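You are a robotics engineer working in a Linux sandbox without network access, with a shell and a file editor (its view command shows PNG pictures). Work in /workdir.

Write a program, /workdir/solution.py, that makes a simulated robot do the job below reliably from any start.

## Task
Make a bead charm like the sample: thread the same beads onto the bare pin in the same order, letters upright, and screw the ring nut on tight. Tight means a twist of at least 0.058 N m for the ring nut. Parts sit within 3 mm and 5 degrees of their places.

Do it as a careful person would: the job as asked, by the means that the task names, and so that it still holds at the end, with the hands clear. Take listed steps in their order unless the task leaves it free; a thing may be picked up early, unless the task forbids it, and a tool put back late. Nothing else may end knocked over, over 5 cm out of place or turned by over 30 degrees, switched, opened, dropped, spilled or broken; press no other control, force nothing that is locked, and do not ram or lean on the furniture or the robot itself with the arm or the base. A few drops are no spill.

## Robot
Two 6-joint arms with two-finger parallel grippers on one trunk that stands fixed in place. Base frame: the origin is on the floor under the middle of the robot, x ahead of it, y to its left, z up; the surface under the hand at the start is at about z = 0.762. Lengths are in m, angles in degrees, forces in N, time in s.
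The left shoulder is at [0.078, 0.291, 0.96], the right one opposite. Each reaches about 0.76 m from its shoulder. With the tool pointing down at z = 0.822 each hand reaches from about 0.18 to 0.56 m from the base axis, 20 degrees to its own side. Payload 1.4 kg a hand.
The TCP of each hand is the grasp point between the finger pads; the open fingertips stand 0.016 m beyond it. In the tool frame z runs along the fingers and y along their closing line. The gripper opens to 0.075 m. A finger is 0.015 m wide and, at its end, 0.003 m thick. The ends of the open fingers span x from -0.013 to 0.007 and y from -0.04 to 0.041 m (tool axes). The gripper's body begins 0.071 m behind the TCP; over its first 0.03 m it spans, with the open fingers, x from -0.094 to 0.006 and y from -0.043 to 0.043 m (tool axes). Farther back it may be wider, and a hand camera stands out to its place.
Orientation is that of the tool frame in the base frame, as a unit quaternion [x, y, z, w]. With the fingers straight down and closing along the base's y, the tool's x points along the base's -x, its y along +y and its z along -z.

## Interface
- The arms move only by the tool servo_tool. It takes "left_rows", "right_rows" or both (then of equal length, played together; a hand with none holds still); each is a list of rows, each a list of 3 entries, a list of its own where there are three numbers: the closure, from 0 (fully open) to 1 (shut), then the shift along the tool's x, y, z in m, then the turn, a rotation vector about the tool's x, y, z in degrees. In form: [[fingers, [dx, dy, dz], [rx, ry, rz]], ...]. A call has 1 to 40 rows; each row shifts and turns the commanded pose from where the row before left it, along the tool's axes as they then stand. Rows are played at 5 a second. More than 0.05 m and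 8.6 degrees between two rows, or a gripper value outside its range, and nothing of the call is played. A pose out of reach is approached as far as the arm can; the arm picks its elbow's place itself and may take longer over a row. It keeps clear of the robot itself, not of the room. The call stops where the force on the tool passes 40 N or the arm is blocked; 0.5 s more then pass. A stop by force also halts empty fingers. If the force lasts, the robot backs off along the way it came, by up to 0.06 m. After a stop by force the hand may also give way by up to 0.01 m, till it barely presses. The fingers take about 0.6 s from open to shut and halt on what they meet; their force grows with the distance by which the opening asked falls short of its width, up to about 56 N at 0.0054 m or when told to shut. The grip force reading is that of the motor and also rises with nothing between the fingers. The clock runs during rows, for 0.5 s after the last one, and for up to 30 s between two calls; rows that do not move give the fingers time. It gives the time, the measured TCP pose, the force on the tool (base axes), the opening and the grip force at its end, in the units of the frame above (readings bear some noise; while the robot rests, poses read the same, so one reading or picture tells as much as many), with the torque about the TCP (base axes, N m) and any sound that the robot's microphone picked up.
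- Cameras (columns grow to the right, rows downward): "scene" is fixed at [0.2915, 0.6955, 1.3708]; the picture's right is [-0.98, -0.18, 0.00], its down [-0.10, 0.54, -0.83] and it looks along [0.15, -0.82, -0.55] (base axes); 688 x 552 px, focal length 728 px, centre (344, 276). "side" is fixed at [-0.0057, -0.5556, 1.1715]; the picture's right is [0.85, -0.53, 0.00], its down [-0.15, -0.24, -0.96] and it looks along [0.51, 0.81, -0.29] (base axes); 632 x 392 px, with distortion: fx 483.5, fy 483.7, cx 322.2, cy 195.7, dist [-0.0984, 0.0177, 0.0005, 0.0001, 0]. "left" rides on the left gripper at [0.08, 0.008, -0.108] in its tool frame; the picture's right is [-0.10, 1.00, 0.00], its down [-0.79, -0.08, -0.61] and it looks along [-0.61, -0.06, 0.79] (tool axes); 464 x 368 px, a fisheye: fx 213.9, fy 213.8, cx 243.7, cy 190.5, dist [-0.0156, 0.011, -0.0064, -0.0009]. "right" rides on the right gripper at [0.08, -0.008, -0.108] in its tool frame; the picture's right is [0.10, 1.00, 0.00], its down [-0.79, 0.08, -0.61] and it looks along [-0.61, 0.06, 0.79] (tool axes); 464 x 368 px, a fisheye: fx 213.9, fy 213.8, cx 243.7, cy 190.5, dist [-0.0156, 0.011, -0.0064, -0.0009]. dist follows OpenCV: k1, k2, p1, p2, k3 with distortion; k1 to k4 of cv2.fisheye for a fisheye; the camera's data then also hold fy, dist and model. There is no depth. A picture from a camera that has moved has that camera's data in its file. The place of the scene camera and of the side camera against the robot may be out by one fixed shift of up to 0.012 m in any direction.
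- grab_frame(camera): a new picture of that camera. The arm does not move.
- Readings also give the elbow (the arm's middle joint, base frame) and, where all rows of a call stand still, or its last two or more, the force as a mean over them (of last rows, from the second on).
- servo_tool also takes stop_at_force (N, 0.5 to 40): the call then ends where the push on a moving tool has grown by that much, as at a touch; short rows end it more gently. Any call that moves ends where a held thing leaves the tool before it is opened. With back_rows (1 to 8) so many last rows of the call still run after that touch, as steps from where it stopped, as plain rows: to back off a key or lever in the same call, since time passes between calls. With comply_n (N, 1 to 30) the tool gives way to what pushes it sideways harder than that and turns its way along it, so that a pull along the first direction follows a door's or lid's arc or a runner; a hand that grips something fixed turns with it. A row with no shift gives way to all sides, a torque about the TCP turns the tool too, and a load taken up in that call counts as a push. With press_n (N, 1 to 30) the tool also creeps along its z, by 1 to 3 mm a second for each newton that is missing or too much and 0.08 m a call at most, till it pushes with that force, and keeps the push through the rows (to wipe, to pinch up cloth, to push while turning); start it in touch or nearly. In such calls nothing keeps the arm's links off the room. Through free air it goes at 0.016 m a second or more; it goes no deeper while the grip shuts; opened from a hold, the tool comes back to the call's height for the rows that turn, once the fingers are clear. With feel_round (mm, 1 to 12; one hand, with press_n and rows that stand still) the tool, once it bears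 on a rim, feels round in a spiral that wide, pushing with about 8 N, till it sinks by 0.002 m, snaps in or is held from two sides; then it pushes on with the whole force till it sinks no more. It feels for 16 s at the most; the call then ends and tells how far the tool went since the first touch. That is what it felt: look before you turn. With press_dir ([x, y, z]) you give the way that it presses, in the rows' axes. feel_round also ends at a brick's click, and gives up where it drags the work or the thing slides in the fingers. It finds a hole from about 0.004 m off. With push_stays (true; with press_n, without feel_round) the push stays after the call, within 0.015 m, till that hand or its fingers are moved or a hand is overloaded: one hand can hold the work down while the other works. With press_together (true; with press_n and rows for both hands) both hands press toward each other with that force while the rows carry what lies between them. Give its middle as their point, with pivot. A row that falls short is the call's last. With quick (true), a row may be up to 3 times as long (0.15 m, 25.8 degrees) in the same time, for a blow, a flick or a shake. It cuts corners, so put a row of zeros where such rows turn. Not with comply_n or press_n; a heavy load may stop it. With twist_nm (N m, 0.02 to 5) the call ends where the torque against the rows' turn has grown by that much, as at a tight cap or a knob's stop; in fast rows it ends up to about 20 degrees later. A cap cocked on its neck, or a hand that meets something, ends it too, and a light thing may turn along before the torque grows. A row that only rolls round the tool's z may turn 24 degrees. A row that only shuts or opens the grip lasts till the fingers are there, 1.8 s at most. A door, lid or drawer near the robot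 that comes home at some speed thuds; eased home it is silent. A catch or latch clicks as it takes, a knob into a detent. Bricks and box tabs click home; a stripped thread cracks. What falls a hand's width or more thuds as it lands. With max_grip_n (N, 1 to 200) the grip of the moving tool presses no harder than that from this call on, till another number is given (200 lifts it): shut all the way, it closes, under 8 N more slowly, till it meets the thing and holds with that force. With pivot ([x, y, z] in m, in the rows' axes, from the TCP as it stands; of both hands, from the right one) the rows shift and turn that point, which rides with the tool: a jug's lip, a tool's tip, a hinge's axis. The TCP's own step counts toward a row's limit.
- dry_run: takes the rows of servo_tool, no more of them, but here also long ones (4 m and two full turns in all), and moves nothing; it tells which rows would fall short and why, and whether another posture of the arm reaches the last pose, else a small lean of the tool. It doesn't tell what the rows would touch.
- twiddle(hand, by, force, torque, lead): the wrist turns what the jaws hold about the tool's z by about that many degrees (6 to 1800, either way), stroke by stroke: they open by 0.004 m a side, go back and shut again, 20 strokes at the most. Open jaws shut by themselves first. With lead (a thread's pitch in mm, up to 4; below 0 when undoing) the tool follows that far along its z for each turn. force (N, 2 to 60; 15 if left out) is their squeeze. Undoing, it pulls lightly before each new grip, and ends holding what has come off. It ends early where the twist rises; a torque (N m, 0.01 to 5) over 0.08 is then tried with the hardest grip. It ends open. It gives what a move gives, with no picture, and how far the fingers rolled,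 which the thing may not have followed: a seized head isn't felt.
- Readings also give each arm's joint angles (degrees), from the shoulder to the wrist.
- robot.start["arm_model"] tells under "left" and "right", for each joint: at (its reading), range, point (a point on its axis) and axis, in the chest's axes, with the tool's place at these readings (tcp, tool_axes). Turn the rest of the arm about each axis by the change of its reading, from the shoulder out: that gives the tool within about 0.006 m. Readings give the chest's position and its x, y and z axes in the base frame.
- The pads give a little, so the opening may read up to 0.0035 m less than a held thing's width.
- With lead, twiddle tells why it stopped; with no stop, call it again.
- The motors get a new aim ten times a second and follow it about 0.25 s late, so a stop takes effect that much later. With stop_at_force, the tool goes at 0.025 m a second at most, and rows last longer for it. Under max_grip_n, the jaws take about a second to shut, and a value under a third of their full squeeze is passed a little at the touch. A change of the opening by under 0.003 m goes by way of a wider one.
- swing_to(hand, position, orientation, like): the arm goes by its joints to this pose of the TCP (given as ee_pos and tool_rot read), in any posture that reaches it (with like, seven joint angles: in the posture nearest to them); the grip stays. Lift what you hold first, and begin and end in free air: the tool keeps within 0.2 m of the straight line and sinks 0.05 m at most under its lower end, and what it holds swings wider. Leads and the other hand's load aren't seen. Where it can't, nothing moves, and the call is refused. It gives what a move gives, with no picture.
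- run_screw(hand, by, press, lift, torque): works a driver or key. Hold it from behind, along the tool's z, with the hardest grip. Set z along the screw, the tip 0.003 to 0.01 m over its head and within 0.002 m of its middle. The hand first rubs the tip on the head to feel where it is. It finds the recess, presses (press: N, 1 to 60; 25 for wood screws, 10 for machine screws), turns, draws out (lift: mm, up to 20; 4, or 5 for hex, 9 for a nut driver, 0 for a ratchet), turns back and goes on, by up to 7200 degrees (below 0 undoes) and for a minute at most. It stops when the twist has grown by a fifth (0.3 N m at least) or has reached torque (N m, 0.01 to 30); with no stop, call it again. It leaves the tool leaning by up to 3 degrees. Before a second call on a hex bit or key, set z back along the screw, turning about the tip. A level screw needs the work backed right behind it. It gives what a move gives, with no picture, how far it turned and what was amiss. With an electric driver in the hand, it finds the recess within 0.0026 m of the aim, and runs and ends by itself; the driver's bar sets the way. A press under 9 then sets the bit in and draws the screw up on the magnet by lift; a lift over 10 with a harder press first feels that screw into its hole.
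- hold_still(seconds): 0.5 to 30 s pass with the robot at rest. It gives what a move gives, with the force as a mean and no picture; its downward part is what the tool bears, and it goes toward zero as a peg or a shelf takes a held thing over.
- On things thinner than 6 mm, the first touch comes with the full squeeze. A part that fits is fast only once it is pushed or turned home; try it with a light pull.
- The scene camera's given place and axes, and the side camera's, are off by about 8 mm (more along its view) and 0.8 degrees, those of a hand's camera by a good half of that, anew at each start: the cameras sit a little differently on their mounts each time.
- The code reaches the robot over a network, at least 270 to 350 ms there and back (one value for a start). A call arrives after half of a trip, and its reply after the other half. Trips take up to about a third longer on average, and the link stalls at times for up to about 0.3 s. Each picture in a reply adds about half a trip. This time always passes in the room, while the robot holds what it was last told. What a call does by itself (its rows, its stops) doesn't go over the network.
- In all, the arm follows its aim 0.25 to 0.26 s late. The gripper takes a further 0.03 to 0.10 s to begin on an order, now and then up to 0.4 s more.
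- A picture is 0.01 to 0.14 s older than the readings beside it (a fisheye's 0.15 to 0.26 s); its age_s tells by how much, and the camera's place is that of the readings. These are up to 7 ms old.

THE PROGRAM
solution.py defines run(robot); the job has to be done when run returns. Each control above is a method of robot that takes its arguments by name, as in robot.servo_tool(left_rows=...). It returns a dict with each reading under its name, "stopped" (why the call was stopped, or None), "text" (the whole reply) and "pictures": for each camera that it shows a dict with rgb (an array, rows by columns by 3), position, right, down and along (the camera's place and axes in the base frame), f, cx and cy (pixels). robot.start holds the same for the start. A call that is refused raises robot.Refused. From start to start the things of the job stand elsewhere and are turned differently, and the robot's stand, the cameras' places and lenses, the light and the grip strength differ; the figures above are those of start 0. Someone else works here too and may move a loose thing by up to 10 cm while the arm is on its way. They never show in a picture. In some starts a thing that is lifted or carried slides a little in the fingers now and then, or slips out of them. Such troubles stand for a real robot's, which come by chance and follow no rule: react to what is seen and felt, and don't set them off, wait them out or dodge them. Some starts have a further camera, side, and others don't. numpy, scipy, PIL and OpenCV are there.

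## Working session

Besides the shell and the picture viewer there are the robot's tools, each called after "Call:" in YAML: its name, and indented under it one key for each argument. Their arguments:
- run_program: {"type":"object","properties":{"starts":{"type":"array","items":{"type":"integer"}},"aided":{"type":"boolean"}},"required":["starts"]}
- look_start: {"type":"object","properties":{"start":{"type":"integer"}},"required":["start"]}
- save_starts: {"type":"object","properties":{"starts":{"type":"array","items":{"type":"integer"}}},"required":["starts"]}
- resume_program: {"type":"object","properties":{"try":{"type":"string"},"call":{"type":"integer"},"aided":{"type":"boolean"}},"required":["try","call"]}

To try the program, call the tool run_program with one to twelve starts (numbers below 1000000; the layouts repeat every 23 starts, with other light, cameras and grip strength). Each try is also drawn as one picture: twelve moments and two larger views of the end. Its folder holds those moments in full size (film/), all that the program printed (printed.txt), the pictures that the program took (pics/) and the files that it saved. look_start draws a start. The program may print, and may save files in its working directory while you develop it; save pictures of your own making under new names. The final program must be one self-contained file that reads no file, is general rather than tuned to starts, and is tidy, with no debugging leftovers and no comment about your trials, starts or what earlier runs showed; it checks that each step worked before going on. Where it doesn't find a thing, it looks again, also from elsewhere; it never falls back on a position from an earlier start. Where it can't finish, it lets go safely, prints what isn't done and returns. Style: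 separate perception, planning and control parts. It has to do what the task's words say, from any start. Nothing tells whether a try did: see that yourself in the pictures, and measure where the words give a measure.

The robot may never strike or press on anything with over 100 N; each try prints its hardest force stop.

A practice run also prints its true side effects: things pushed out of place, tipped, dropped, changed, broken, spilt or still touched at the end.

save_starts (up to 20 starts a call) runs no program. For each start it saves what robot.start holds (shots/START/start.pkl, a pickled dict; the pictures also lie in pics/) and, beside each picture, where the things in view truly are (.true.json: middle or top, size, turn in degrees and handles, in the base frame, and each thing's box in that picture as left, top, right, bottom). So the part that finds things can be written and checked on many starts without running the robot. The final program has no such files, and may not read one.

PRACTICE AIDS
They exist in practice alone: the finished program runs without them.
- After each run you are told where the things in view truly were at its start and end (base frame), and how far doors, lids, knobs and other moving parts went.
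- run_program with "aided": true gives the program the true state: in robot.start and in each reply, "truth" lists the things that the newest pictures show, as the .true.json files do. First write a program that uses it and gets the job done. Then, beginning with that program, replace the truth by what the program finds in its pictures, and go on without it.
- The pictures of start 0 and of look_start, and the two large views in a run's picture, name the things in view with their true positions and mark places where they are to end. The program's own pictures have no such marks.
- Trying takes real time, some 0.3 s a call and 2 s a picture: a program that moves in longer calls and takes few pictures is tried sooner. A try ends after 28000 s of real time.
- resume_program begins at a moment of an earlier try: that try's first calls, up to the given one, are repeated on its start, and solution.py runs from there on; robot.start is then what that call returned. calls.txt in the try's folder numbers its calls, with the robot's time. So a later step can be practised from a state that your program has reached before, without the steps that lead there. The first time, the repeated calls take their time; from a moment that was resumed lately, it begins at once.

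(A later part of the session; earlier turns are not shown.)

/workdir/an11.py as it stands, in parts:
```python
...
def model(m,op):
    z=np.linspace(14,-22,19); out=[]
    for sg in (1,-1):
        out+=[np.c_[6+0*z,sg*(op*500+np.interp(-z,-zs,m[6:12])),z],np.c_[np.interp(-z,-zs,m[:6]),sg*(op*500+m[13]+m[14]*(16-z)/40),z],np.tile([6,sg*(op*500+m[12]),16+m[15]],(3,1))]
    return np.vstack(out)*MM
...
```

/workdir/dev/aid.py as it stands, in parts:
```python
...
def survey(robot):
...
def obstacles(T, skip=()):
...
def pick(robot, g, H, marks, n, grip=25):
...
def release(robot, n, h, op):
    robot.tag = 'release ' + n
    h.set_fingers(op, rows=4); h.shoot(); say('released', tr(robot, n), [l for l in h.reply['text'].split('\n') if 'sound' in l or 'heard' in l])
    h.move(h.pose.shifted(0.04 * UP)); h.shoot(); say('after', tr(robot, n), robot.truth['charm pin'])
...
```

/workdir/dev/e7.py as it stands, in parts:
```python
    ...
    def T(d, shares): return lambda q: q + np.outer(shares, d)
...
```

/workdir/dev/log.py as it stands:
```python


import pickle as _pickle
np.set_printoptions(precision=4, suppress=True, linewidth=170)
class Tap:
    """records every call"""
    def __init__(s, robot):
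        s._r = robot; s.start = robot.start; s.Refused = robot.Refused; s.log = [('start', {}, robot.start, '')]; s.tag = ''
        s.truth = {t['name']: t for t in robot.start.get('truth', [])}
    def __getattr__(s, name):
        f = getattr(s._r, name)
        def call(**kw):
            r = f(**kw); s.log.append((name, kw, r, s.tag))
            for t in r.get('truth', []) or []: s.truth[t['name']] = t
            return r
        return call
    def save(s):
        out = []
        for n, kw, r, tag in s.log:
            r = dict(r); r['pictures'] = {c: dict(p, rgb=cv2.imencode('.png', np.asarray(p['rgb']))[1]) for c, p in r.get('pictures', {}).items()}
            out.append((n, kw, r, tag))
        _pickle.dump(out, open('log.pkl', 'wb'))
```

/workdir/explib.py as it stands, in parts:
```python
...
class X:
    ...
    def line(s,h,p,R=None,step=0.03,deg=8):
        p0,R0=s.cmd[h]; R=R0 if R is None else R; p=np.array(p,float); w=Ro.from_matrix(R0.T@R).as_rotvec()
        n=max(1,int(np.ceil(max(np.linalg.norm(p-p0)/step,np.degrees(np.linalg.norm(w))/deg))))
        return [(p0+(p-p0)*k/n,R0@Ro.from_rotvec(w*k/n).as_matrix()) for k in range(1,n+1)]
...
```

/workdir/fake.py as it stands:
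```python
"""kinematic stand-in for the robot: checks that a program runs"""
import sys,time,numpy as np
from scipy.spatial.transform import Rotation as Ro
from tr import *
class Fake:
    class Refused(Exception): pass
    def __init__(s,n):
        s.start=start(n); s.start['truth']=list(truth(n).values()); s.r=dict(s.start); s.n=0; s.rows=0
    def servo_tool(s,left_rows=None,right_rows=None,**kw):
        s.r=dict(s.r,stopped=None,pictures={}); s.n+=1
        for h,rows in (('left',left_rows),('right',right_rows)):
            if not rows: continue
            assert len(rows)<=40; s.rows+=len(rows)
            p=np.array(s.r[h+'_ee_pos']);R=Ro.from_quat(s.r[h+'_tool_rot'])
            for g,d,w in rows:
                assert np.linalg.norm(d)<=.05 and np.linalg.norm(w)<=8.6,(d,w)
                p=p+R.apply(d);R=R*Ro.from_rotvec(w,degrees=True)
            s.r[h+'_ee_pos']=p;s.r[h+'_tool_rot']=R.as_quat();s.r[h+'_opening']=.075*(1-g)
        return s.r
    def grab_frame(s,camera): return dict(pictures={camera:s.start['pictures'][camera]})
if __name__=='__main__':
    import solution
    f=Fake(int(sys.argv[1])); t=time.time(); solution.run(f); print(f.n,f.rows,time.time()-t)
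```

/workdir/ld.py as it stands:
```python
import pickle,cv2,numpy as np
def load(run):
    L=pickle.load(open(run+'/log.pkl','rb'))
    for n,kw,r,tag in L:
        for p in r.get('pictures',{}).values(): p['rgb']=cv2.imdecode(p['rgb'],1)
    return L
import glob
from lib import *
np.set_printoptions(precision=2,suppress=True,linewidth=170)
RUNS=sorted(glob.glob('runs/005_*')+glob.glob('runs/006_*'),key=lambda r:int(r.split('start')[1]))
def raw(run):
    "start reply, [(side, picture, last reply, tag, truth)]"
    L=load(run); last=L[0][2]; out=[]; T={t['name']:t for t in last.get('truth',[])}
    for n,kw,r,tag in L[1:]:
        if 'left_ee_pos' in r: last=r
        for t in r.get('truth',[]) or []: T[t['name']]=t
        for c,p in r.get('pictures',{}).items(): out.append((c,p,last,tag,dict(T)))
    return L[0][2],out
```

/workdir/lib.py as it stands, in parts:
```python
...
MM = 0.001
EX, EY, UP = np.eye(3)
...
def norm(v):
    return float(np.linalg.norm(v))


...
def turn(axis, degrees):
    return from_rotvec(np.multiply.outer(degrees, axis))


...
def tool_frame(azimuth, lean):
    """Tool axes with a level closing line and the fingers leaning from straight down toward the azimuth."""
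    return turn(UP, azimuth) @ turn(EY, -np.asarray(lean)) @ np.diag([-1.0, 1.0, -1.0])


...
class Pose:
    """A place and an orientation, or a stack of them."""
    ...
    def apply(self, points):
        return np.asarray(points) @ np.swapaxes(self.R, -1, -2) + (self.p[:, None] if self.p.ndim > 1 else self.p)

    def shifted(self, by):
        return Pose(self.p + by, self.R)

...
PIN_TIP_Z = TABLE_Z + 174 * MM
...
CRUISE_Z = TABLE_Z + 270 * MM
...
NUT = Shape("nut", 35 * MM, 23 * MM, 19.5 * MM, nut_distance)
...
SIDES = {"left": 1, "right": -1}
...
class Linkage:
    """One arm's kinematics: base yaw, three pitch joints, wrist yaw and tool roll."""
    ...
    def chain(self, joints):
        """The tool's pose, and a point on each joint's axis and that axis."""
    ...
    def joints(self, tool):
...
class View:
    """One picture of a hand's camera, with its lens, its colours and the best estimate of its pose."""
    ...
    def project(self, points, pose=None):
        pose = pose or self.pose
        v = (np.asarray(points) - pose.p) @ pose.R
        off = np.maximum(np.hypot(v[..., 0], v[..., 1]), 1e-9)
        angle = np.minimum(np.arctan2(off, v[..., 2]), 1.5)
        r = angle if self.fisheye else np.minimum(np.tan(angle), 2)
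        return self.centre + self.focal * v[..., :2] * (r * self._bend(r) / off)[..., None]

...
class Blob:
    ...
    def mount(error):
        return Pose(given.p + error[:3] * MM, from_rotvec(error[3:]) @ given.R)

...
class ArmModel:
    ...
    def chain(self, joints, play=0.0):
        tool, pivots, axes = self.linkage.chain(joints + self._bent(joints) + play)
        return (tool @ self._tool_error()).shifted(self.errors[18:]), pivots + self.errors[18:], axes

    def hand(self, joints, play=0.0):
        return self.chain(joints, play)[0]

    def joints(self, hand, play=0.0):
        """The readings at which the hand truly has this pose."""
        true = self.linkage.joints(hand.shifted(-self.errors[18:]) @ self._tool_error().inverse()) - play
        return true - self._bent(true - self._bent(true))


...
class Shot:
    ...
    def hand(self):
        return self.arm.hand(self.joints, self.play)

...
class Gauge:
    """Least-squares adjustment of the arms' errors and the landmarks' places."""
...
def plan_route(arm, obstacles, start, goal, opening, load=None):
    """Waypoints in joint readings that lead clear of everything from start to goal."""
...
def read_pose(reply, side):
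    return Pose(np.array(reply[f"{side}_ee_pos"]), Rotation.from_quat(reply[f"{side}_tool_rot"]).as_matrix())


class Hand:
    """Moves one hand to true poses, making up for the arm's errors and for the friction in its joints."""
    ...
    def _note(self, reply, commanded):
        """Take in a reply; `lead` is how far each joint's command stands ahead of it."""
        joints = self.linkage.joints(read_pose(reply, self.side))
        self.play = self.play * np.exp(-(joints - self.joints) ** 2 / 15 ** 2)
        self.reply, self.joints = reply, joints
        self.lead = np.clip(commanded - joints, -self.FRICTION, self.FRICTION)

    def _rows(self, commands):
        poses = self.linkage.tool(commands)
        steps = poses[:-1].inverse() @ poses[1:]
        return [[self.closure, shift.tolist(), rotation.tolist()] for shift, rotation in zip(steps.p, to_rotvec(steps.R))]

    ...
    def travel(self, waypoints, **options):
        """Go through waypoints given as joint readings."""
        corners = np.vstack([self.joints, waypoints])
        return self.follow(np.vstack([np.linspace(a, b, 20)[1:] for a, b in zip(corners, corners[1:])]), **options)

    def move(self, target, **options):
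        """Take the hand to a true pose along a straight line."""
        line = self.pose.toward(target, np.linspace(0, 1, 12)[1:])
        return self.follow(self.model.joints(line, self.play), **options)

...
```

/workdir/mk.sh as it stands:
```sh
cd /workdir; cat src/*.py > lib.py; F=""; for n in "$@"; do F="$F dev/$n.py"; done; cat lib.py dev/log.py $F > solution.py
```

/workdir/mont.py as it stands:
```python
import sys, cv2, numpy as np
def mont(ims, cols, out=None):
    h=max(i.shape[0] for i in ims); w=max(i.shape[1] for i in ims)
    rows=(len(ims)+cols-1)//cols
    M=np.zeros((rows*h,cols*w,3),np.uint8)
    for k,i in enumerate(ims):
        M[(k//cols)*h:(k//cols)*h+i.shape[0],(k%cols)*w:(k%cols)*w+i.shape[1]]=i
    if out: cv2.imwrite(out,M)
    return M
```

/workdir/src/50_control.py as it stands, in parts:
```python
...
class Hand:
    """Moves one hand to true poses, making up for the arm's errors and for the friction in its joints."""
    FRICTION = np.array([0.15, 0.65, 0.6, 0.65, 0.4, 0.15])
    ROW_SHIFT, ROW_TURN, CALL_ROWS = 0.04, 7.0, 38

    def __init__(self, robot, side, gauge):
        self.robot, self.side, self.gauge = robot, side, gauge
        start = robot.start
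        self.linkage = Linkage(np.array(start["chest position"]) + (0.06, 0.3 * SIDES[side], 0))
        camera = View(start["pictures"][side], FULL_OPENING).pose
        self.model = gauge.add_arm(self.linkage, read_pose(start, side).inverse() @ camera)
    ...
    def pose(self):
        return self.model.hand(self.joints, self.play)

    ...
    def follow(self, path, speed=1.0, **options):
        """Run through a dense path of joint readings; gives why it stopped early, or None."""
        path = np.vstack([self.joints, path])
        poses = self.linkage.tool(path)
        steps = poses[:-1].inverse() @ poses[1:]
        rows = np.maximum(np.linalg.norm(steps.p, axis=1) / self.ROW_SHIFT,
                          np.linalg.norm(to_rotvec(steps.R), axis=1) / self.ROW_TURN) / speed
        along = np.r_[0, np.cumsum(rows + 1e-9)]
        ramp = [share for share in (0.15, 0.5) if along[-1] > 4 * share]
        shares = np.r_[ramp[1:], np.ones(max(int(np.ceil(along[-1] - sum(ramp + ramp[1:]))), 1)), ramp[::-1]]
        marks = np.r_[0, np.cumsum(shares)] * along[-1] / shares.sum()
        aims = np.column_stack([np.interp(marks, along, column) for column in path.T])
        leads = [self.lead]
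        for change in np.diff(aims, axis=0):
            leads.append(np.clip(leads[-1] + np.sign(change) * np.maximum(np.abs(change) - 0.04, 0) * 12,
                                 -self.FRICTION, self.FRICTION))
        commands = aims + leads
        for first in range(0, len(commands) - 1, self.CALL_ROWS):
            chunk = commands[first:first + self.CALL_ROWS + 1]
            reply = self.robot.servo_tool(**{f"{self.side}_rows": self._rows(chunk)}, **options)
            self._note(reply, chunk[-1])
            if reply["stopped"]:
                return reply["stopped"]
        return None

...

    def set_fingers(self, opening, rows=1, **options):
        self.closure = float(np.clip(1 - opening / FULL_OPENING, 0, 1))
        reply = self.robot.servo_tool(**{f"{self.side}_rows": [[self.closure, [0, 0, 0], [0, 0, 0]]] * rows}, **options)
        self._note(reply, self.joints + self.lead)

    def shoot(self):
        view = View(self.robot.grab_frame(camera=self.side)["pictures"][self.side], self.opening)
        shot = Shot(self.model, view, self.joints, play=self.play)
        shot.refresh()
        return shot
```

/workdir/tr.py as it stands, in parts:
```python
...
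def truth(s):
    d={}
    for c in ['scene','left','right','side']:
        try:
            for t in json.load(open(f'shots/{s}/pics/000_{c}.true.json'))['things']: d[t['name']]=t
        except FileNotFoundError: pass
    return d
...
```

View /workdir/v/a.png

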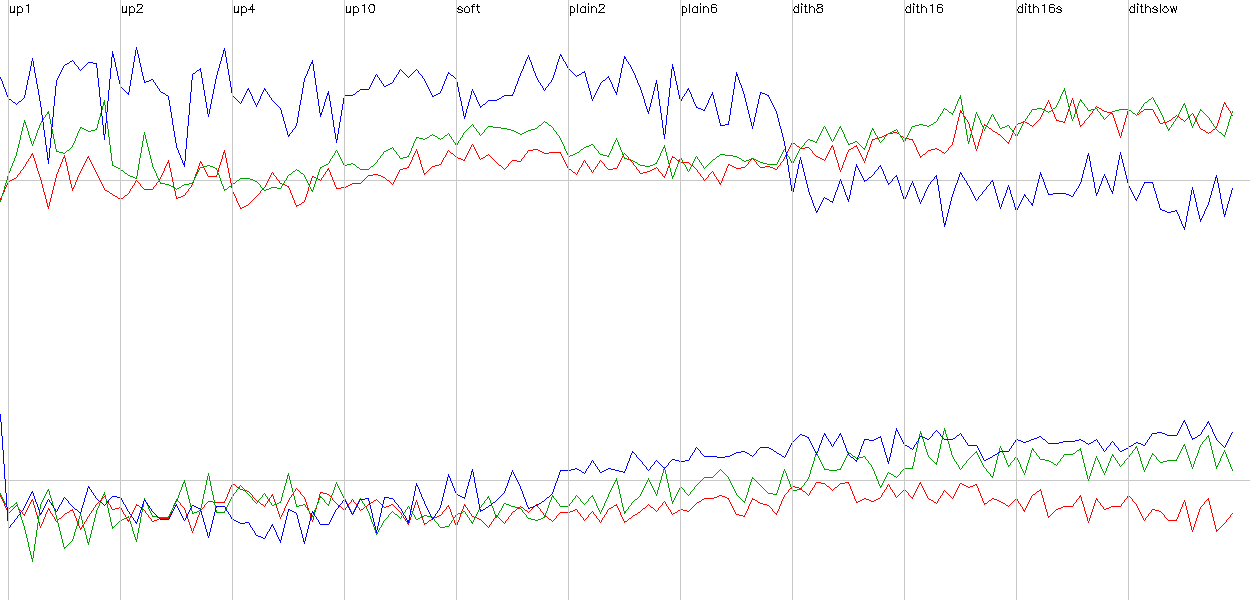

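```bash
cd /workdir && cat > an16.py <<'E'
import pickle,sys
from ld import *
D=pickle.load(open(sys.argv[1]+'/id.pkl','rb')); link=Linkage(np.array([.06,.3,.96]))
C=np.array([d[1][-1] for d in D]); Q=np.array([link.joints(read_pose(d[2],'left')) for d in D]); A=np.array([d[2]['left_joint angles'] for d in D])
A=np.c_[-A[:,0],A[:,1],A[:,3],A[:,4],90-A[:,5],-A[:,6]]; M=(Q+A)/2
tool,piv,ax=link.chain(M); F=np.array([d[2].get('left_mean force',d[2]['left_contact_force']) for d in D]); T=np.array([d[2]['left_torque'] for d in D])
tau=-(np.einsum('nki,ni->nk',np.cross(ax,tool.p[:,None]-piv),F)+np.einsum('nki,ni->nk',ax,T))
im=np.full((900,1250,3),255,np.uint8)
for j in range(6):
    o=75+150*j; cv2.line(im,(0,o),(1250,o),(200,200,200)); k=np.polyfit(np.diff((C-M)[:,j]),np.diff(tau[:,j]),1)[0]; print(j,k,tau[:,j].std())
    for X,col in (((C-M)[:,j],(0,0,255)),(tau[:,j]/[1.4,1.4,1.4,.3,.3,.2][j],(255,0,0))):
        P=np.c_[np.arange(len(X))*1240/len(X),o-55*X].astype(np.int32); cv2.polylines(im,[P],False,col)
cv2.imwrite('v/a.png',im)
E
python3 an16.py runs/010_start0; python3 an16.py runs/009_start0
```

```text
0 0.1670170800482347 0.2340913873138728
1 -0.21020148257318982 0.489126756143391
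2 -0.038909072189034014 0.7223001057263697
3 0.18464257302411782 0.40538157605678926
4 -0.03883447613579063 0.08487412316467118
5 0.05805596123792382 0.0470191656597165
0 -0.5354113328524623 0.2348277301749628
1 1.5133199684535164 0.40845644244417195
2 0.47496420206338796 0.724452594411569
3 1.1791835141422238 0.47193577355239724
4 0.13541854886313084 0.091604483396105
5 -0.005449307540898035 0.041340288654076816
```

View /workdir/v/a.png

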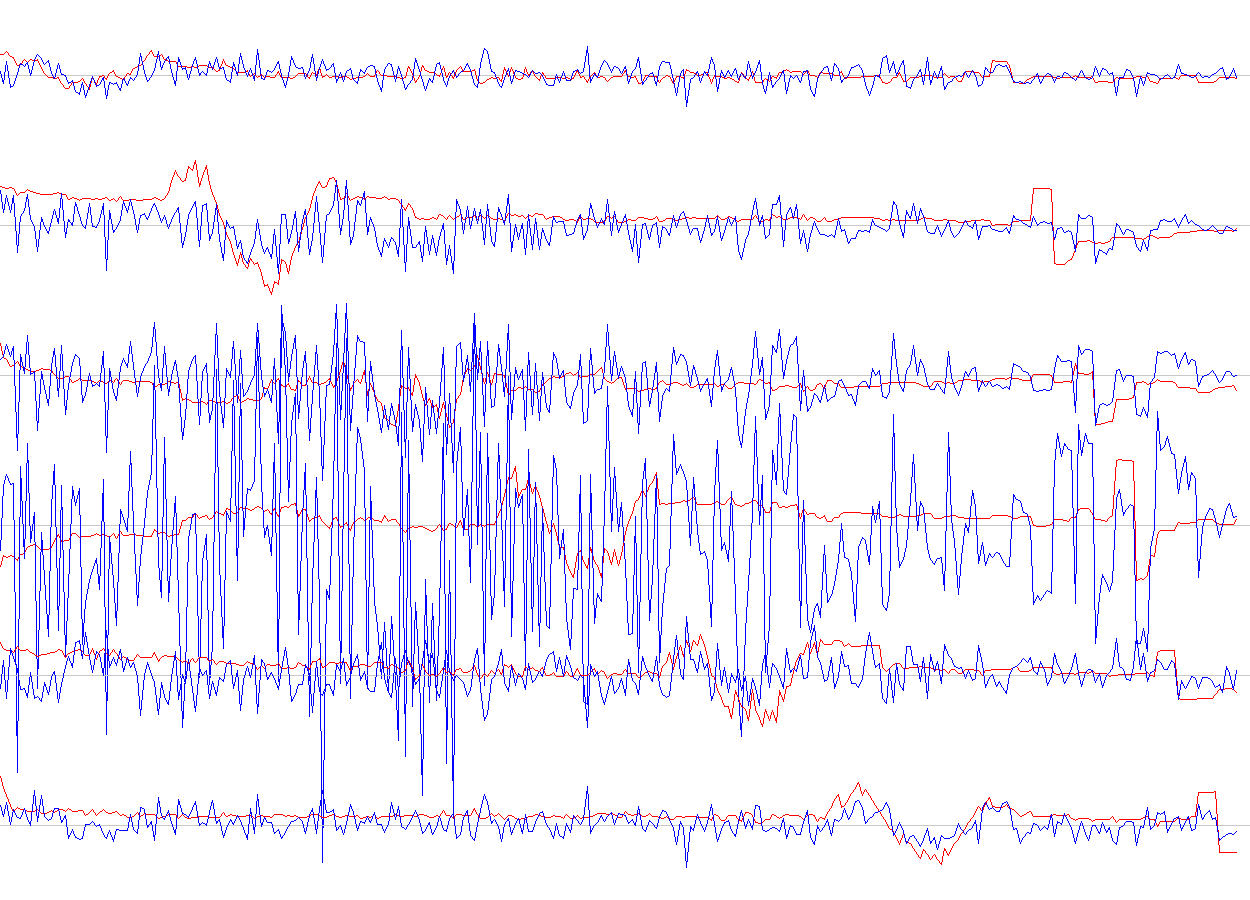

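```bash
cd /workdir && cat > an17.py <<'E'
import pickle,sys
from ld import *
D=pickle.load(open('runs/009_start0/id.pkl','rb')); link=Linkage(np.array([.06,.3,.96]))
P=np.array([d[2]['left_ee_pos'] for d in D]); C=np.array([d[1][-1] for d in D]); R=turn(UP,C[0,0]); X=(P-P[0])@R*1e3
for name in ('stair0','stair1','stair5','step1','wait1'):
    k=[i for i,d in enumerate(D) if d[0]==name][:40]; print(name); print((X[k]-X[k[0]]).T.round(1))
E
python3 an17.py | sed 's/  */ /g' | tr -d '\n' | sed 's/\]/]\n/g'
```

```text
stair0[[ 0. -0.2 -0.7 -0.5 -0.4 -0.4 -0.4 -0.1 -0.1 -0. -0.2 -0.3 -0.4 -0.3 -0.3 0.1 -0. -0.2 -0.1 -0.2 -0.1 0.1 -0. -0.2 -0.2 -0.2 -0.1 -0.2 -0.2 -0.3 -0.3 -0.4 -0.3 -0.2 -0.4 -0.3 -0.3 -0.3 -0.4 -0.3]
 [ 0. 0.6 2.1 3.2 4.8 5.4 5.4 6.9 6.9 7.9 8.1 10.3 10.4 10.1 9.6 9.1 8.2 8.2 7.9 7. 5.7 4.9 3.9 2.8 2.5 2.5 0.6 0.5 -1.2 -2.1 -2.3 -4. -5. -5.3 -5.9 -6.4 -6.4 -5.6 -5.7 -5. ]
 [ 0. -0.4 -1. -1.2 -1.4 -1.5 -1.7 -1.3 -1.5 -1.6 -2. -1.8 -1.9 -1.9 -2.1 -2. -2.5 -2.5 -2.6 -3.3 -3.1 -3.2 -3.3 -3.4 -3.3 -3.3 -3.5 -3.6 -3.4 -3.6 -3.5 -3.6 -3.5 -3.5 -3.4 -3.6 -3.6 -3.7 -3.7 -3.9]
]
stair1[[ 0. 0. -0. 0.4 0.2 0.3 0.3 0.3 0.5 0.2 0.3 0.3 0.5 0.4 0.8 0.6 0.5 0.8 0.8 1.1 1.1 1. 1.1 1. 1. 1. 0.9 0.9 1.7 1.6 1.9 1.7 1.7 1.5 1.2 1.3 1.3 1.3 1. 1.1]
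 [ 0. 0. 0.1 0.5 0.4 0.3 0.5 0.6 0.4 0.4 0.5 0.5 0.9 0.8 0.8 0.9 -0.7 0.1 0.7 0.8 1.1 0.9 1. 0.9 1.4 1.4 1.6 1.4 1.7 1.3 1.7 1.6 0.8 1.5 1.7 1.5 1.9 1.5 1.5 1.3]
 [ 0. -0.1 -0.2 -2.2 -6.1 -6.9 -7. -8.9 -9. -14.4 -14.4 -14.5 -15.2 -15.1 -14.8 -15. -14.4 -14.2 -14.1 -13.5 -13.6 -10.9 -10.8 -10.1 -7. -6.6 -4.5 -4.6 -3.5 -2. -1.2 1.8 3.3 7.8 8.7 8.8 9. 8.9 8.6 8.7]
]
stair5[[ 0. 0. 0.1 0.1 0.1 0.2 0.2 0.2 0.2 0.2 0.2 0.2 0.2 0.2 0.3 0.3 0.3 0.3 0.4 0.3 0.4 0.4 0.4 0.4 0.4 0.4 0.4 0.3 0.1 0.2 0.2 0.2 0.1 0.2 0.1 0.3 0.4 0.4 0.5 0.5]
 [ 0. 0. 0.4 0.4 -0.1 1.1 0.7 0.7 0.7 0.7 0.7 0.7 0.7 0.7 0.7 0.7 0.5 0.5 0.6 0. -0. -0.5 0.1 0.1 -0.4 -0.4 -0.4 -0.6 -1. -1.1 -1.1 -0.9 -1. -1. -1.6 -1.3 -1.6 -1.6 -0.9 -0.9]
 [ 0. 0. 0. 0. 0.1 -0.1 -0.1 -0.1 0. 0. 0. 0. 0. 0. 0. 0. 0. 0.1 0.1 0.2 0. 0. 0. 0. 0. 0. -0.1 -0.1 0. 0. 0. 0. 0.1 0.1 0.1 0. -0.1 -0.1 -0.1 0. ]
]
step1[[ 0. -0.6]
 [ 0. -0.1]
 [ 0. 11.2]
]
wait1[[ 0. 0. 0. 0. 0. -0.6 -0.5 -0.5 -0.6 -0.3]
 [ 0. 0. 0. 0. -0.1 0.1 -0. -0. -0.1 -0. ]
 [ 0. 0. 0. -0.1 -0.3 11.2 11.2 11.3 11.5 11.8]
]
```

```bash
cd /workdir && python3 - <<'E'
from ld import *
from mont import mont
st,P=raw('runs/008_start0'); ims=[]
for c,p,r,tag,T in P:
    if tag.startswith('insert') and tag.split()[1] in('teal','orange','white','ring','black'):
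        n=tag[7:]; t=T['charm pin']; print(n[:6],np.array(T[n]['centre'])*1e3,np.array(t['centre'])*1e3,t['tilt'],t['yaw'],t['foot_top_z'],r[c+'_contact_force'])
        v=View(p,0); hand=read_pose(r,c); u=v.project(hand.apply([0,0,.012])).astype(int)
        ims.append(cv2.resize(p['rgb'][u[1]-45:u[1]+45,u[0]-45:u[0]+45,::-1][::-1,::-1],None,fx=2.6,fy=2.6,interpolation=cv2.INTER_CUBIC))
mont(ims,5,'v/a.png')
E
```

```text
black  [460.  55. 945.] [460.  55. 855.] 0 -90.0 [0.774, 0.936] [2.8, 2.1, 1.3]
black  [459.  55. 935.] [460.  55. 855.] 0 -90.0 [0.774, 0.936] [7.3, 6.7, 2.5]
black  [459.  55. 932.] [460.  55. 855.] 0 -90.0 [0.774, 0.936] [2.0, 0.9, 0.0]
black  [460.  55. 928.] [460.  55. 855.] 0 -90.0 [0.774, 0.936] [3.8, 3.7, 2.4]
teal b [462.  56. 959.] [460.  55. 855.] 0 -90.0 [0.774, 0.936] [5.6, 5.3, 3.3]
orange [460.  55. 951.] [460.  55. 855.] 0 -90.0 [0.774, 0.936] [-4.1, 1.7, -0.7]
orange [461.  54. 946.] [460.  55. 855.] 0 -90.0 [0.774, 0.936] [-2.7, 0.4, 0.4]
orange [463.  53. 946.] [460.  55. 855.] 0 -90.0 [0.774, 0.936] [-0.6, 0.3, -0.8]
orange [468.  50. 945.] [462.  54. 855.] 2 -90.0 [0.774, 0.937] [3.9, -2.5, 3.9]
white  [464.  53. 949.] [460.  55. 855.] 0 -90.0 [0.774, 0.936] [-3.6, 3.6, -1.3]
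white  [463.  54. 943.] [460.  55. 855.] 0 -90.0 [0.774, 0.936] [-0.1, 0.4, 0.7]
white  [464.  54. 942.] [461.  54. 855.] 1 -90.0 [0.774, 0.936] [-0.6, 0.1, 2.3]
white  [471.  49. 942.] [464.  52. 855.] 4 -90.0 [0.774, 0.937] [-2.9, 2.4, 3.8]
ring n [461.  55. 959.] [460.  55. 855.] 0 -90.0 [0.774, 0.936] [0.6, -0.4, 2.0]
ring n [461.  55. 949.] [460.  55. 855.] 0 -90.0 [0.774, 0.936] [-1.2, 0.0, -0.3]
ring n [461.  55. 949.] [460.  55. 855.] 0 -90.0 [0.774, 0.936] [3.1, -1.9, 4.7]
ring n [465.  52. 949.] [463.  54. 855.] 2 -90.0 [0.774, 0.937] [3.0, -1.4, 6.9]
```

View /workdir/v/a.png

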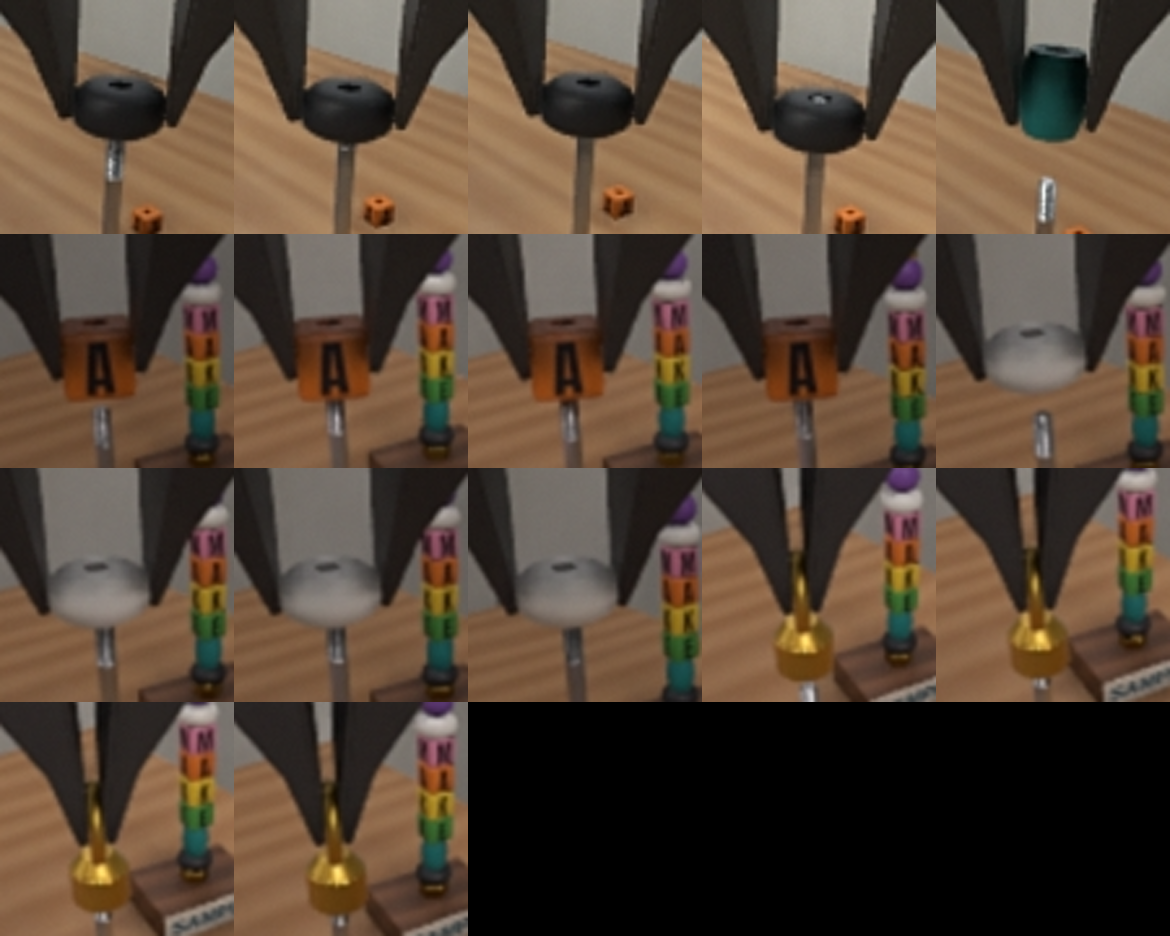

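```bash
cd /workdir && cat > dev/e8.py <<'E'
def run(robot):
    import pickle
    g = Gauge(); H = {s: Hand(robot, s, g) for s in SIDES}; out = []; rng = np.random.default_rng(1)
    for s, h in H.items():
        h.travel([h.model.joints(Pose(np.array([0.28, 0.32 * SIDES[s], CRUISE_Z]), tool_frame(0, 15)))])
    for s, h in H.items():
        link = h.linkage
        def play(cmds):
            r = robot.servo_tool(**{s + '_rows': h._rows(np.vstack([h.joints + h.lead, cmds]))}); h._note(r, cmds[-1])
        for rep in range(8):
          for name in ('simple', 'centre', 'relax', 'relax2'):
            P = Pose(np.array([rng.uniform(.41, .5), rng.uniform(.0, .1) * SIDES[s], 1.0]), tool_frame(-30 * SIDES[s] + rng.uniform(-25, 25), rng.uniform(35, 45)))
            h.FRICTION = np.array([0.15, 0.7, 0.5, 0.8, 0.4, 0.3])
            h.travel([link.joints(P.shifted(0.02 * UP))]); h.move(P); errs = []
            h.FRICTION = np.array([0.12, 0.6, 0.3, 0.8, 0.4, 0.3]) if name != 'relax2' else np.array([0.18, 0.7, 0.42, 0.8, 0.4, 0.3])
            h.lead = np.clip(h.lead, -h.FRICTION, h.FRICTION)
            for it in range(10):
                tool, piv, ax = link.chain(h.joints); e = P.p - tool.p; errs.append(e)
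                if it and norm(e[:2]) < .5 * MM and abs(e[2]) < 1.5 * MM: break
                J = np.cross(np.radians(ax[:3]), tool.p - piv[:3]).T; d = np.linalg.solve(J, e)
                act = np.abs(d) * np.linalg.norm(J[:2], axis=0) > .25 * MM
                dz = e[2] - J[2, 2] * d[2] * act[2]; d[1] = dz / J[2, 1]; act[1] = abs(dz) > 1.0 * MM
                d = np.r_[d * act, 0, 0, 0]; lead = np.where(d != 0, np.sign(d) * h.FRICTION, h.lead)
                if name != 'simple': lead[3:] = 0
                c = h.joints + d + lead
                if name.startswith('relax'):
                    play(np.array([c, c, c, c - np.where(d != 0, lead, 0)]))
                else: play(np.array([c]))
            p0 = link.tool(h.joints).p; d = np.eye(6)[1]
            c = h.joints + h.lead + d * (1.3 + h.FRICTION[1] - h.lead[1]); play(np.array([c]))
            out.append((s, name, np.array(errs), link.tool(h.joints).p - p0, h.joints))
        h.travel([h.model.joints(Pose(np.array([0.28, 0.32 * SIDES[s], CRUISE_Z]), tool_frame(0, 15)))])
    pickle.dump(out, open('id.pkl', 'wb'))
E
sh mk.sh e8
cat > an18.py <<'E'
import pickle,sys,glob
from ld import *
D=sum((pickle.load(open(f,'rb')) for f in glob.glob(sys.argv[1]+'*/id.pkl')),[])
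for name in dict.fromkeys(d[1] for d in D):
    X=[d for d in D if d[1]==name]; n=np.array([len(d[2])-1 for d in X]); dp=np.array([d[3]@turn(UP,d[4][0]) for d in X])*1e3
    lat=np.concatenate([np.linalg.norm(d[2][1:,:2],axis=1) for d in X])*1e3
    print(name,'iters',n.mean(),(n>=9).mean(),'first',np.median([norm(d[2][0]) for d in X])*1e3,'lat',np.percentile(lat,[50,90]),'drop mean',dp.mean(0),'sd',dp.std(0))
E
```

```text
(no output)
```

Call:
run_program:
  starts: [0,9]
  aided: true

```text
start 0: the program ran to its end; ended at 800 s after 566 calls; force stops 0; side effects: none; picture: runs/011_start0/film.png
truly, at the start (base frame, m): black disc bead middle [0.441, -0.086, 0.768], turned 158.0 degrees; teal barrel bead middle [0.426, 0.196, 0.779], turned 16.0 degrees; green letter bead middle [0.432, -0.027, 0.771], turned -45.0 degrees; yellow letter bead middle [0.352, 0.063, 0.771], turned 57.0 degrees; orange letter bead middle [0.64, 0.189, 0.771], turned -10.0 degrees; pink letter bead middle [0.53, 0.083, 0.771], turned -170.0 degrees; white disc bead middle [0.391, 0.107, 0.768], turned 108.0 degrees; purple round bead middle [0.576, 0.02, 0.771], turned 86.0 degrees; ring nut middle [0.51, 0.013, 0.779], turned 27.0 degrees; yellow disc bead middle [0.328, 0.185, 0.774], turned -91.0 degrees; red round bead middle [0.384, 0.24, 0.777], turned -92.0 degrees; charm pin middle [0.46, 0.055, 0.855], turned -90.0 degrees; bead board middle [0.411, 0.239, 0.765], turned -91.0 degrees; white letter bead middle [0.439, 0.294, 0.777], turned -83.0 degrees; blue barrel bead middle [0.494, 0.238, 0.779], turned -100.0 degrees; sample charm middle [0.593, -0.102, 0.866], turned -101.0 degrees
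truly, at the end (base frame, m): black disc bead middle [0.441, -0.086, 0.768], turned 158.0 degrees; teal barrel bead middle [0.426, 0.196, 0.779], turned 16.0 degrees; green letter bead middle [0.432, -0.027, 0.771], turned -45.0 degrees; yellow letter bead middle [0.352, 0.063, 0.771], turned 57.0 degrees; orange letter bead middle [0.64, 0.189, 0.771], turned -10.0 degrees; pink letter bead middle [0.53, 0.083, 0.771], turned -170.0 degrees; white disc bead middle [0.391, 0.107, 0.768], turned 108.0 degrees; purple round bead middle [0.576, 0.02, 0.771], turned 86.0 degrees; ring nut middle [0.51, 0.013, 0.779], turned 27.0 degrees; red round bead middle [0.384, 0.24, 0.777], turned -92.0 degrees; yellow disc bead middle [0.328, 0.185, 0.774], turned -91.0 degrees; white letter bead middle [0.439, 0.294, 0.777], turned -83.0 degrees; bead board middle [0.411, 0.239, 0.765], turned -91.0 degrees; folder middle [0.395, 0.529, 0.81], turned -88.0 degrees; folder middle [0.395, 0.533, 0.8], turned -93.0 degrees; blue barrel bead middle [0.494, 0.238, 0.779], turned -100.0 degrees

start 9: the program ran to its end; ended at 814 s after 575 calls; force stops 0; side effects: none; picture: runs/011_start9/film.png
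truly, at the start (base frame, m): black disc bead middle [0.45, 0.338, 0.768], turned 104.0 degrees; teal barrel bead middle [0.466, -0.061, 0.773], turned -123.0 degrees; green letter bead middle [0.367, -0.045, 0.771], turned -121.0 degrees; yellow letter bead middle [0.552, 0.113, 0.771], turned -72.0 degrees; orange letter bead middle [0.347, 0.319, 0.771], turned -13.0 degrees; pink letter bead middle [0.595, 0.04, 0.771], turned 119.0 degrees; white disc bead middle [0.588, 0.312, 0.771], turned 50.0 degrees; purple round bead middle [0.67, 0.218, 0.771], turned 37.0 degrees; ring nut middle [0.376, 0.065, 0.779], turned 126.0 degrees; sample charm middle [0.571, -0.118, 0.866], turned -103.0 degrees; yellow disc bead middle [0.422, 0.144, 0.774], turned -83.0 degrees; red round bead middle [0.471, 0.205, 0.777], turned -84.0 degrees; white letter bead middle [0.519, 0.266, 0.777], turned -75.0 degrees; bead board middle [0.498, 0.208, 0.765], turned -83.0 degrees; folder middle [0.445, 0.529, 0.81], turned -88.0 degrees; folder middle [0.445, 0.533, 0.8], turned -93.0 degrees
truly, at the end (base frame, m): black disc bead middle [0.45, 0.338, 0.768], turned 104.0 degrees; teal barrel bead middle [0.466, -0.061, 0.773], turned -123.0 degrees; green letter bead middle [0.367, -0.045, 0.771], turned -121.0 degrees; yellow letter bead middle [0.552, 0.113, 0.771], turned -72.0 degrees; orange letter bead middle [0.347, 0.319, 0.771], turned -13.0 degrees; pink letter bead middle [0.595, 0.04, 0.771], turned 119.0 degrees; white disc bead middle [0.588, 0.312, 0.771], turned 50.0 degrees; purple round bead middle [0.67, 0.218, 0.771], turned 37.0 degrees; ring nut middle [0.376, 0.065, 0.779], turned 126.0 degrees; red round bead middle [0.471, 0.205, 0.777], turned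 -84.0 degrees; yellow disc bead middle [0.422, 0.144, 0.774], turned -83.0 degrees; folder middle [0.445, 0.529, 0.81], turned -88.0 degrees; folder middle [0.445, 0.533, 0.8], turned -93.0 degrees; white letter bead middle [0.519, 0.266, 0.777], turned -75.0 degrees; bead board middle [0.498, 0.208, 0.765], turned -83.0 degrees; folder middle [0.445, 0.551, 0.79], turned -85.0 degrees
```

```bash
cd /workdir && python3 an18.py runs/011
```

```text
simple iters 3.5625 0.09375 first 2.309511913544723 lat [0.7  1.53] drop mean [ 0.72  0.08 -6.96] sd [0.59 0.66 2.91]
centre iters 4.84375 0.125 first 2.9220313527866977 lat [0.84 1.58] drop mean [ 0.47  0.09 -6.56] sd [0.64 0.75 2.31]
relax iters 6.3125 0.5 first 3.3861641333494554 lat [1.08 1.67] drop mean [ 0.61 -0.14 -6.46] sd [0.43 0.77 2.69]
relax2 iters 7.375 0.6875 first 2.7173692214327643 lat [1.17 1.95] drop mean [ 0.74 -0.09 -7.61] sd [0.3  0.54 2.61]
```

```bash
cd /workdir && python3 - <<'E'
p='src/50_control.py'; s=open(p).read()
a=s.index("    def set_fingers")
s=s[:a]+'''    def step_joints(self, change, rows=1, **options):
        """Turn some joints a little and leave the others at rest in their friction."""
        slack = self.SLACK * np.sign(change)
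        lead = np.where(change * (self.lead - slack) < 0, slack, self.lead)
        start, end = self.joints + self.lead, self.joints + lead + change
        reply = self.robot.servo_tool(**{f"{self.side}_rows": self._rows(np.linspace(start, end, rows + 1))}, **options)
        self._note(reply, end)
        return reply["stopped"]

    def nudge(self, point, target, across, along, tries=7):
        """Bring a point that rides with the hand near a target, using as few of the three big joints as will do."""
        weights = 1 / np.array([across, across, along])
        for _ in range(tries):
            hand, pivots, axes = self.model.chain(self.joints, self.play)
            error = (target - hand.apply(point)) * weights
            if norm(error[:2]) < 1 and abs(error[2]) < 1:
                return True
            slopes = (np.cross(np.radians(axes), hand.apply(point) - pivots) * weights).T
            choices = [np.linalg.pinv(slopes * (used + (0, 0, 0))) @ error for used in product((0, 1), repeat=3) if any(used)]
            change = min(choices, key=lambda c: norm(slopes @ c - error) ** 2 + 0.3 * np.sum(np.abs(c) > 1e-6))
            self.step_joints(change.round(6))
        return False

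'''+s[a:]
s=s.replace("FRICTION = np.array([0.15, 0.65, 0.6, 0.65, 0.4, 0.15])","FRICTION = np.array([0.17, 0.8, 0.55, 0.85, 0.45, 0.3])\n    SLACK = np.array([0.12, 0.7, 0.3, 0.6, 0.3, 0.2])")
s=s.replace("np.maximum(np.abs(change) - 0.04, 0) * 12","np.maximum(np.abs(change) - 0.08, 0) * 8")
open(p,'w').write(s)
E
cat > dev/e9.py <<'E'
def settle(h, target, tol=0.8*MM, n=6):
    ok = h.nudge(np.zeros(3), target.p, 0.8 * MM, 1.0 * MM); return ok, (h.pose.p - target.p) * 1e3
def thread(robot, H, n, h, lean, az2, held, op, shape):
    T = dict(robot.truth); tip = np.r_[T['charm pin']['centre'][:2], PIN_TIP_Z]; R = tool_frame(az2, lean)
    foot = held - shape.height / 2 * (R.T @ UP); A = Pose(tip + 0.008 * UP - R @ foot, R)
    robot.tag = 'over ' + n
    r = h.travel(plan_route(h.model, obstacles(T, [n]), h.joints, h.model.joints(A.shifted(0.02 * UP)), shape.width, np.r_[held, shape.radius])); h.shoot(); say('over', r, h.opening)
    h.move(A, speed=0.4); es = []
    for k in range(12):
        robot.tag = 'hover ' + n
        for up in (7, 4):
            ok = h.nudge(foot, tip + up * MM * UP + (np.mean(es, 0) if es else 0), 0.5 * MM if up == 4 else MM, 1.5 * MM); h.shoot()
            es.append(h.pose.apply(held) - robot.truth[n]['centre'])
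        say('hover', ok, tr(robot, n), np.mean(es, 0) * 1e3)
        robot.tag = 'peck ' + n; p0 = h.pose.apply(foot)
        r = h.step_joints(np.eye(6)[1] * np.degrees((p0[2] - tip[2] + 0.008) / norm((tip - h.linkage.base)[:2])), rows=3); h.shoot()
        say('peck', r, (h.pose.apply(foot) - p0) * 1e3, tr(robot, n), tr(robot, 'charm pin'))
        if robot.truth[n]['centre'][2] - shape.height / 2 < tip[2] - 0.003: break
        h.move(A)
    if shape is not NUT:
        robot.tag = 'in ' + n
        r = h.move(A.shifted(-(0.008 + (0.013 if n != ORDER[-1] else 0.008)) * UP), speed=0.2); h.shoot(); say('in', r, tr(robot, n), tr(robot, 'charm pin'))
    return A
def go(robot):
    g, H, marks = survey(robot)
    for n in ORDER + ['ring nut']:
        h, lean, az2, held, op, shape = pick(robot, g, H, marks, n)
        thread(robot, H, n, h, lean, az2, held, op, shape)
        release(robot, n, h, op)
    _pickle.dump({s: (h.model.errors, h.model.mount.p, h.model.mount.R) for s, h in H.items()}, open('model.pkl', 'wb'))
E
sh mk.sh aid e9 && python3 fake.py 0 2>&1 | tail -5; rm -f log.pkl notes.txt model.pkl
```

```text
    r = f(**kw); s.log.append((name, kw, r, s.tag))
  File "/workdir/fake.py", line 16, in servo_tool
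    assert np.linalg.norm(d)<=.05 and np.linalg.norm(w)<=8.6,(d,w)
           ^^^^^^^^^^^^^^^^^^^^^^^^^^^^^^^^^^^^^^^^^^^^^^^^^
AssertionError: ([0.00933132594274877, 0.0959680503698857, -0.1801662020068322], [-10.852198499593424, -20.797625526286296, -10.974947827281088])
```

Call:
run_program:
  starts: [4]
  aided: true

```text
start 4: the program crashed; ended at 169 s after 135 calls; force stops 0; side effects: charm bead is still touched; picture: runs/012_start4/film.png
truly, at the start (base frame, m): black disc bead middle [0.244, 0.241, 0.768], turned -154.0 degrees; teal barrel bead middle [0.414, -0.049, 0.773], turned -107.0 degrees; green letter bead middle [0.474, 0.017, 0.771], turned 0.0 degrees; yellow letter bead middle [0.351, 0.083, 0.771], turned -16.0 degrees; orange letter bead middle [0.317, 0.342, 0.771], turned -51.0 degrees; pink letter bead middle [0.337, -0.004, 0.771], turned -170.0 degrees; white disc bead middle [0.434, 0.182, 0.774], turned -144.0 degrees; purple round bead middle [0.603, 0.199, 0.771], turned -102.0 degrees; ring nut middle [0.396, -0.114, 0.779], turned 124.0 degrees; red round bead middle [0.358, 0.23, 0.777], turned -91.0 degrees; yellow disc bead middle [0.303, 0.175, 0.774], turned -90.0 degrees; bead board middle [0.385, 0.23, 0.765], turned -90.0 degrees; white letter bead middle [0.413, 0.285, 0.777], turned -82.0 degrees; blue barrel bead middle [0.468, 0.23, 0.779], turned -99.0 degrees; charm pin middle [0.41, 0.055, 0.855], turned -90.0 degrees; sample charm middle [0.61, -0.051, 0.866], turned -127.0 degrees
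truly, at the end (base frame, m): black disc bead middle [0.41, 0.055, 0.796], turned 173.0 degrees; teal barrel bead middle [0.41, 0.055, 0.813], turned -104.0 degrees; green letter bead middle [0.472, 0.016, 0.82], turned 0.0 degrees; yellow letter bead middle [0.351, 0.083, 0.771], turned -16.0 degrees; orange letter bead middle [0.317, 0.342, 0.771], turned -51.0 degrees; pink letter bead middle [0.337, -0.004, 0.771], turned -170.0 degrees; white disc bead middle [0.434, 0.182, 0.774], turned -144.0 degrees; purple round bead middle [0.603, 0.199, 0.771], turned -102.0 degrees; ring nut middle [0.396, -0.114, 0.779], turned 124.0 degrees; charm pin middle [0.41, 0.055, 0.855], turned -90.0 degrees; sample charm middle [0.61, -0.051, 0.866], turned -127.0 degrees; blue barrel bead middle [0.468, 0.23, 0.779], turned -99.0 degrees; yellow disc bead middle [0.303, 0.175, 0.774], turned -90.0 degrees; bead board middle [0.385, 0.23, 0.765], turned -90.0 degrees; red round bead middle [0.358, 0.23, 0.777], turned -91.0 degrees; white letter bead middle [0.413, 0.285, 0.777], turned -82.0 degrees
Traceback (most recent call last):
  File "solution.py", line 1008, in run
    try: go(robot)
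         ~~^^^^^^^
  File "solution.py", line 1037, in go
    thread(robot, H, n, h, lean, az2, held, op, shape)
    ~~~~~~^^^^^^^^^^^^^^^^^^^^^^^^^^^^^^^^^^^^^^^^^^^^
  File "solution.py", line 1016, in thread
    r = h.travel(plan_route(h.model, obstacles(T, [n]), h.joints, h.model.joints(A.shifted(0.02 * UP)), shape.width, np.r_[held, shape.radius])); h.shoot(); say('over', r, h.opening)
  File "solution.py", line 825, in travel
    return self.follow(np.vstack([np.linspace(a, b, 20)[1:] for a, b in zip(corners, corners[1:])]), **options)
           ~~~~~~~~~~~^^^^^^^^^^^^^^^^^^^^^^^^^^^^^^^^^^^^^^^^^^^^^^^^^^^^^^^^^^^^^^^^^^^^^^^^^^^^^^^^^^^^^^^^^
  File "solution.py", line 816, in follow
    reply = self.robot.servo_tool(**{f"{self.side}_rows": self._rows(chunk)}, **options)
  File "solution.py", line 879, in call
    r = f(**kw); s.log.append((name, kw, r, s.tag))
Refused: row 9 steps farther than a row can; nothing moved
```

```bash
cd /workdir && cat > nt.sh <<'E'
sed -e 's/array//g' -e 's/\(\.[0-9]\)[0-9]*/\1/g' -e 's/[](),[]/ /g' -e 's/\. / /g' -e 's/  */ /g' -e 's/None //' $1/notes.txt | cut -c1-${2:-130}
E
sh nt.sh runs/012_start4 | grep -v "^over\|^after\|^lift"; tail -3 runs/012_start4/calls.txt
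```

```text
== black disc bead right cost 0.1 80.0 35 50.0
settle True 0.5 0.5 0.1 
down -1.0 1.2 -0.3 True -0.3 0.5 -0.4 
grip 0.0 20.5 243 241 768 -154.0 0 -0.4 0.1 -0.4 
hover True 411 56 946 176.0 1 1.8 -2.7 -1.2 
peck 1.8 -0.0 -5.6 413 55 942 176.0 2 411 55 855 -90.0 0 
hover True 411 54 946 176.0 2 1.3 -2.1 -1.6 
peck -1.3 0.4 -8.9 411 54 937 176.0 3 410 55 855 -90.0 0 
in 411 56 924 176.0 2 410 55 855 -90.0 0 
released 410 55 796 173.0 0 'heard: thud' 
== teal barrel bead right cost 0.0 40.0 35 50.0
settle True -0.4 -0.2 -0.6 
down -1.2 -0.2 -1.5 True -0.0 -0.7 -0.7 
grip 0.0 20.5 415 -50 773 -106.0 0 -0.0 -1.0 -0.8 
hover True 410 56 950 -96.0 0 3.7 2.5 -0.2 
peck -0.9 0.4 -10.0 410 56 941 -96.0 1 410 55 855 -90.0 0 
in 409 55 936 -97.0 1 410 54 855 -90.0 0 
released 410 55 813 -104.0 0 
== green letter bead right cost 1.5 90.0 35 50.0
settle False -0.4 0.1 -0.1 
down -1.4 -0.0 3.0 True -0.5 0.3 -0.3 
grip 0.0 25.9 475 18 771 0.0 0 -0.3 0.4 0.0 
132 165.9 s grab_frame
133 167.9 s servo_tool
134 168.2 s grab_frame
```

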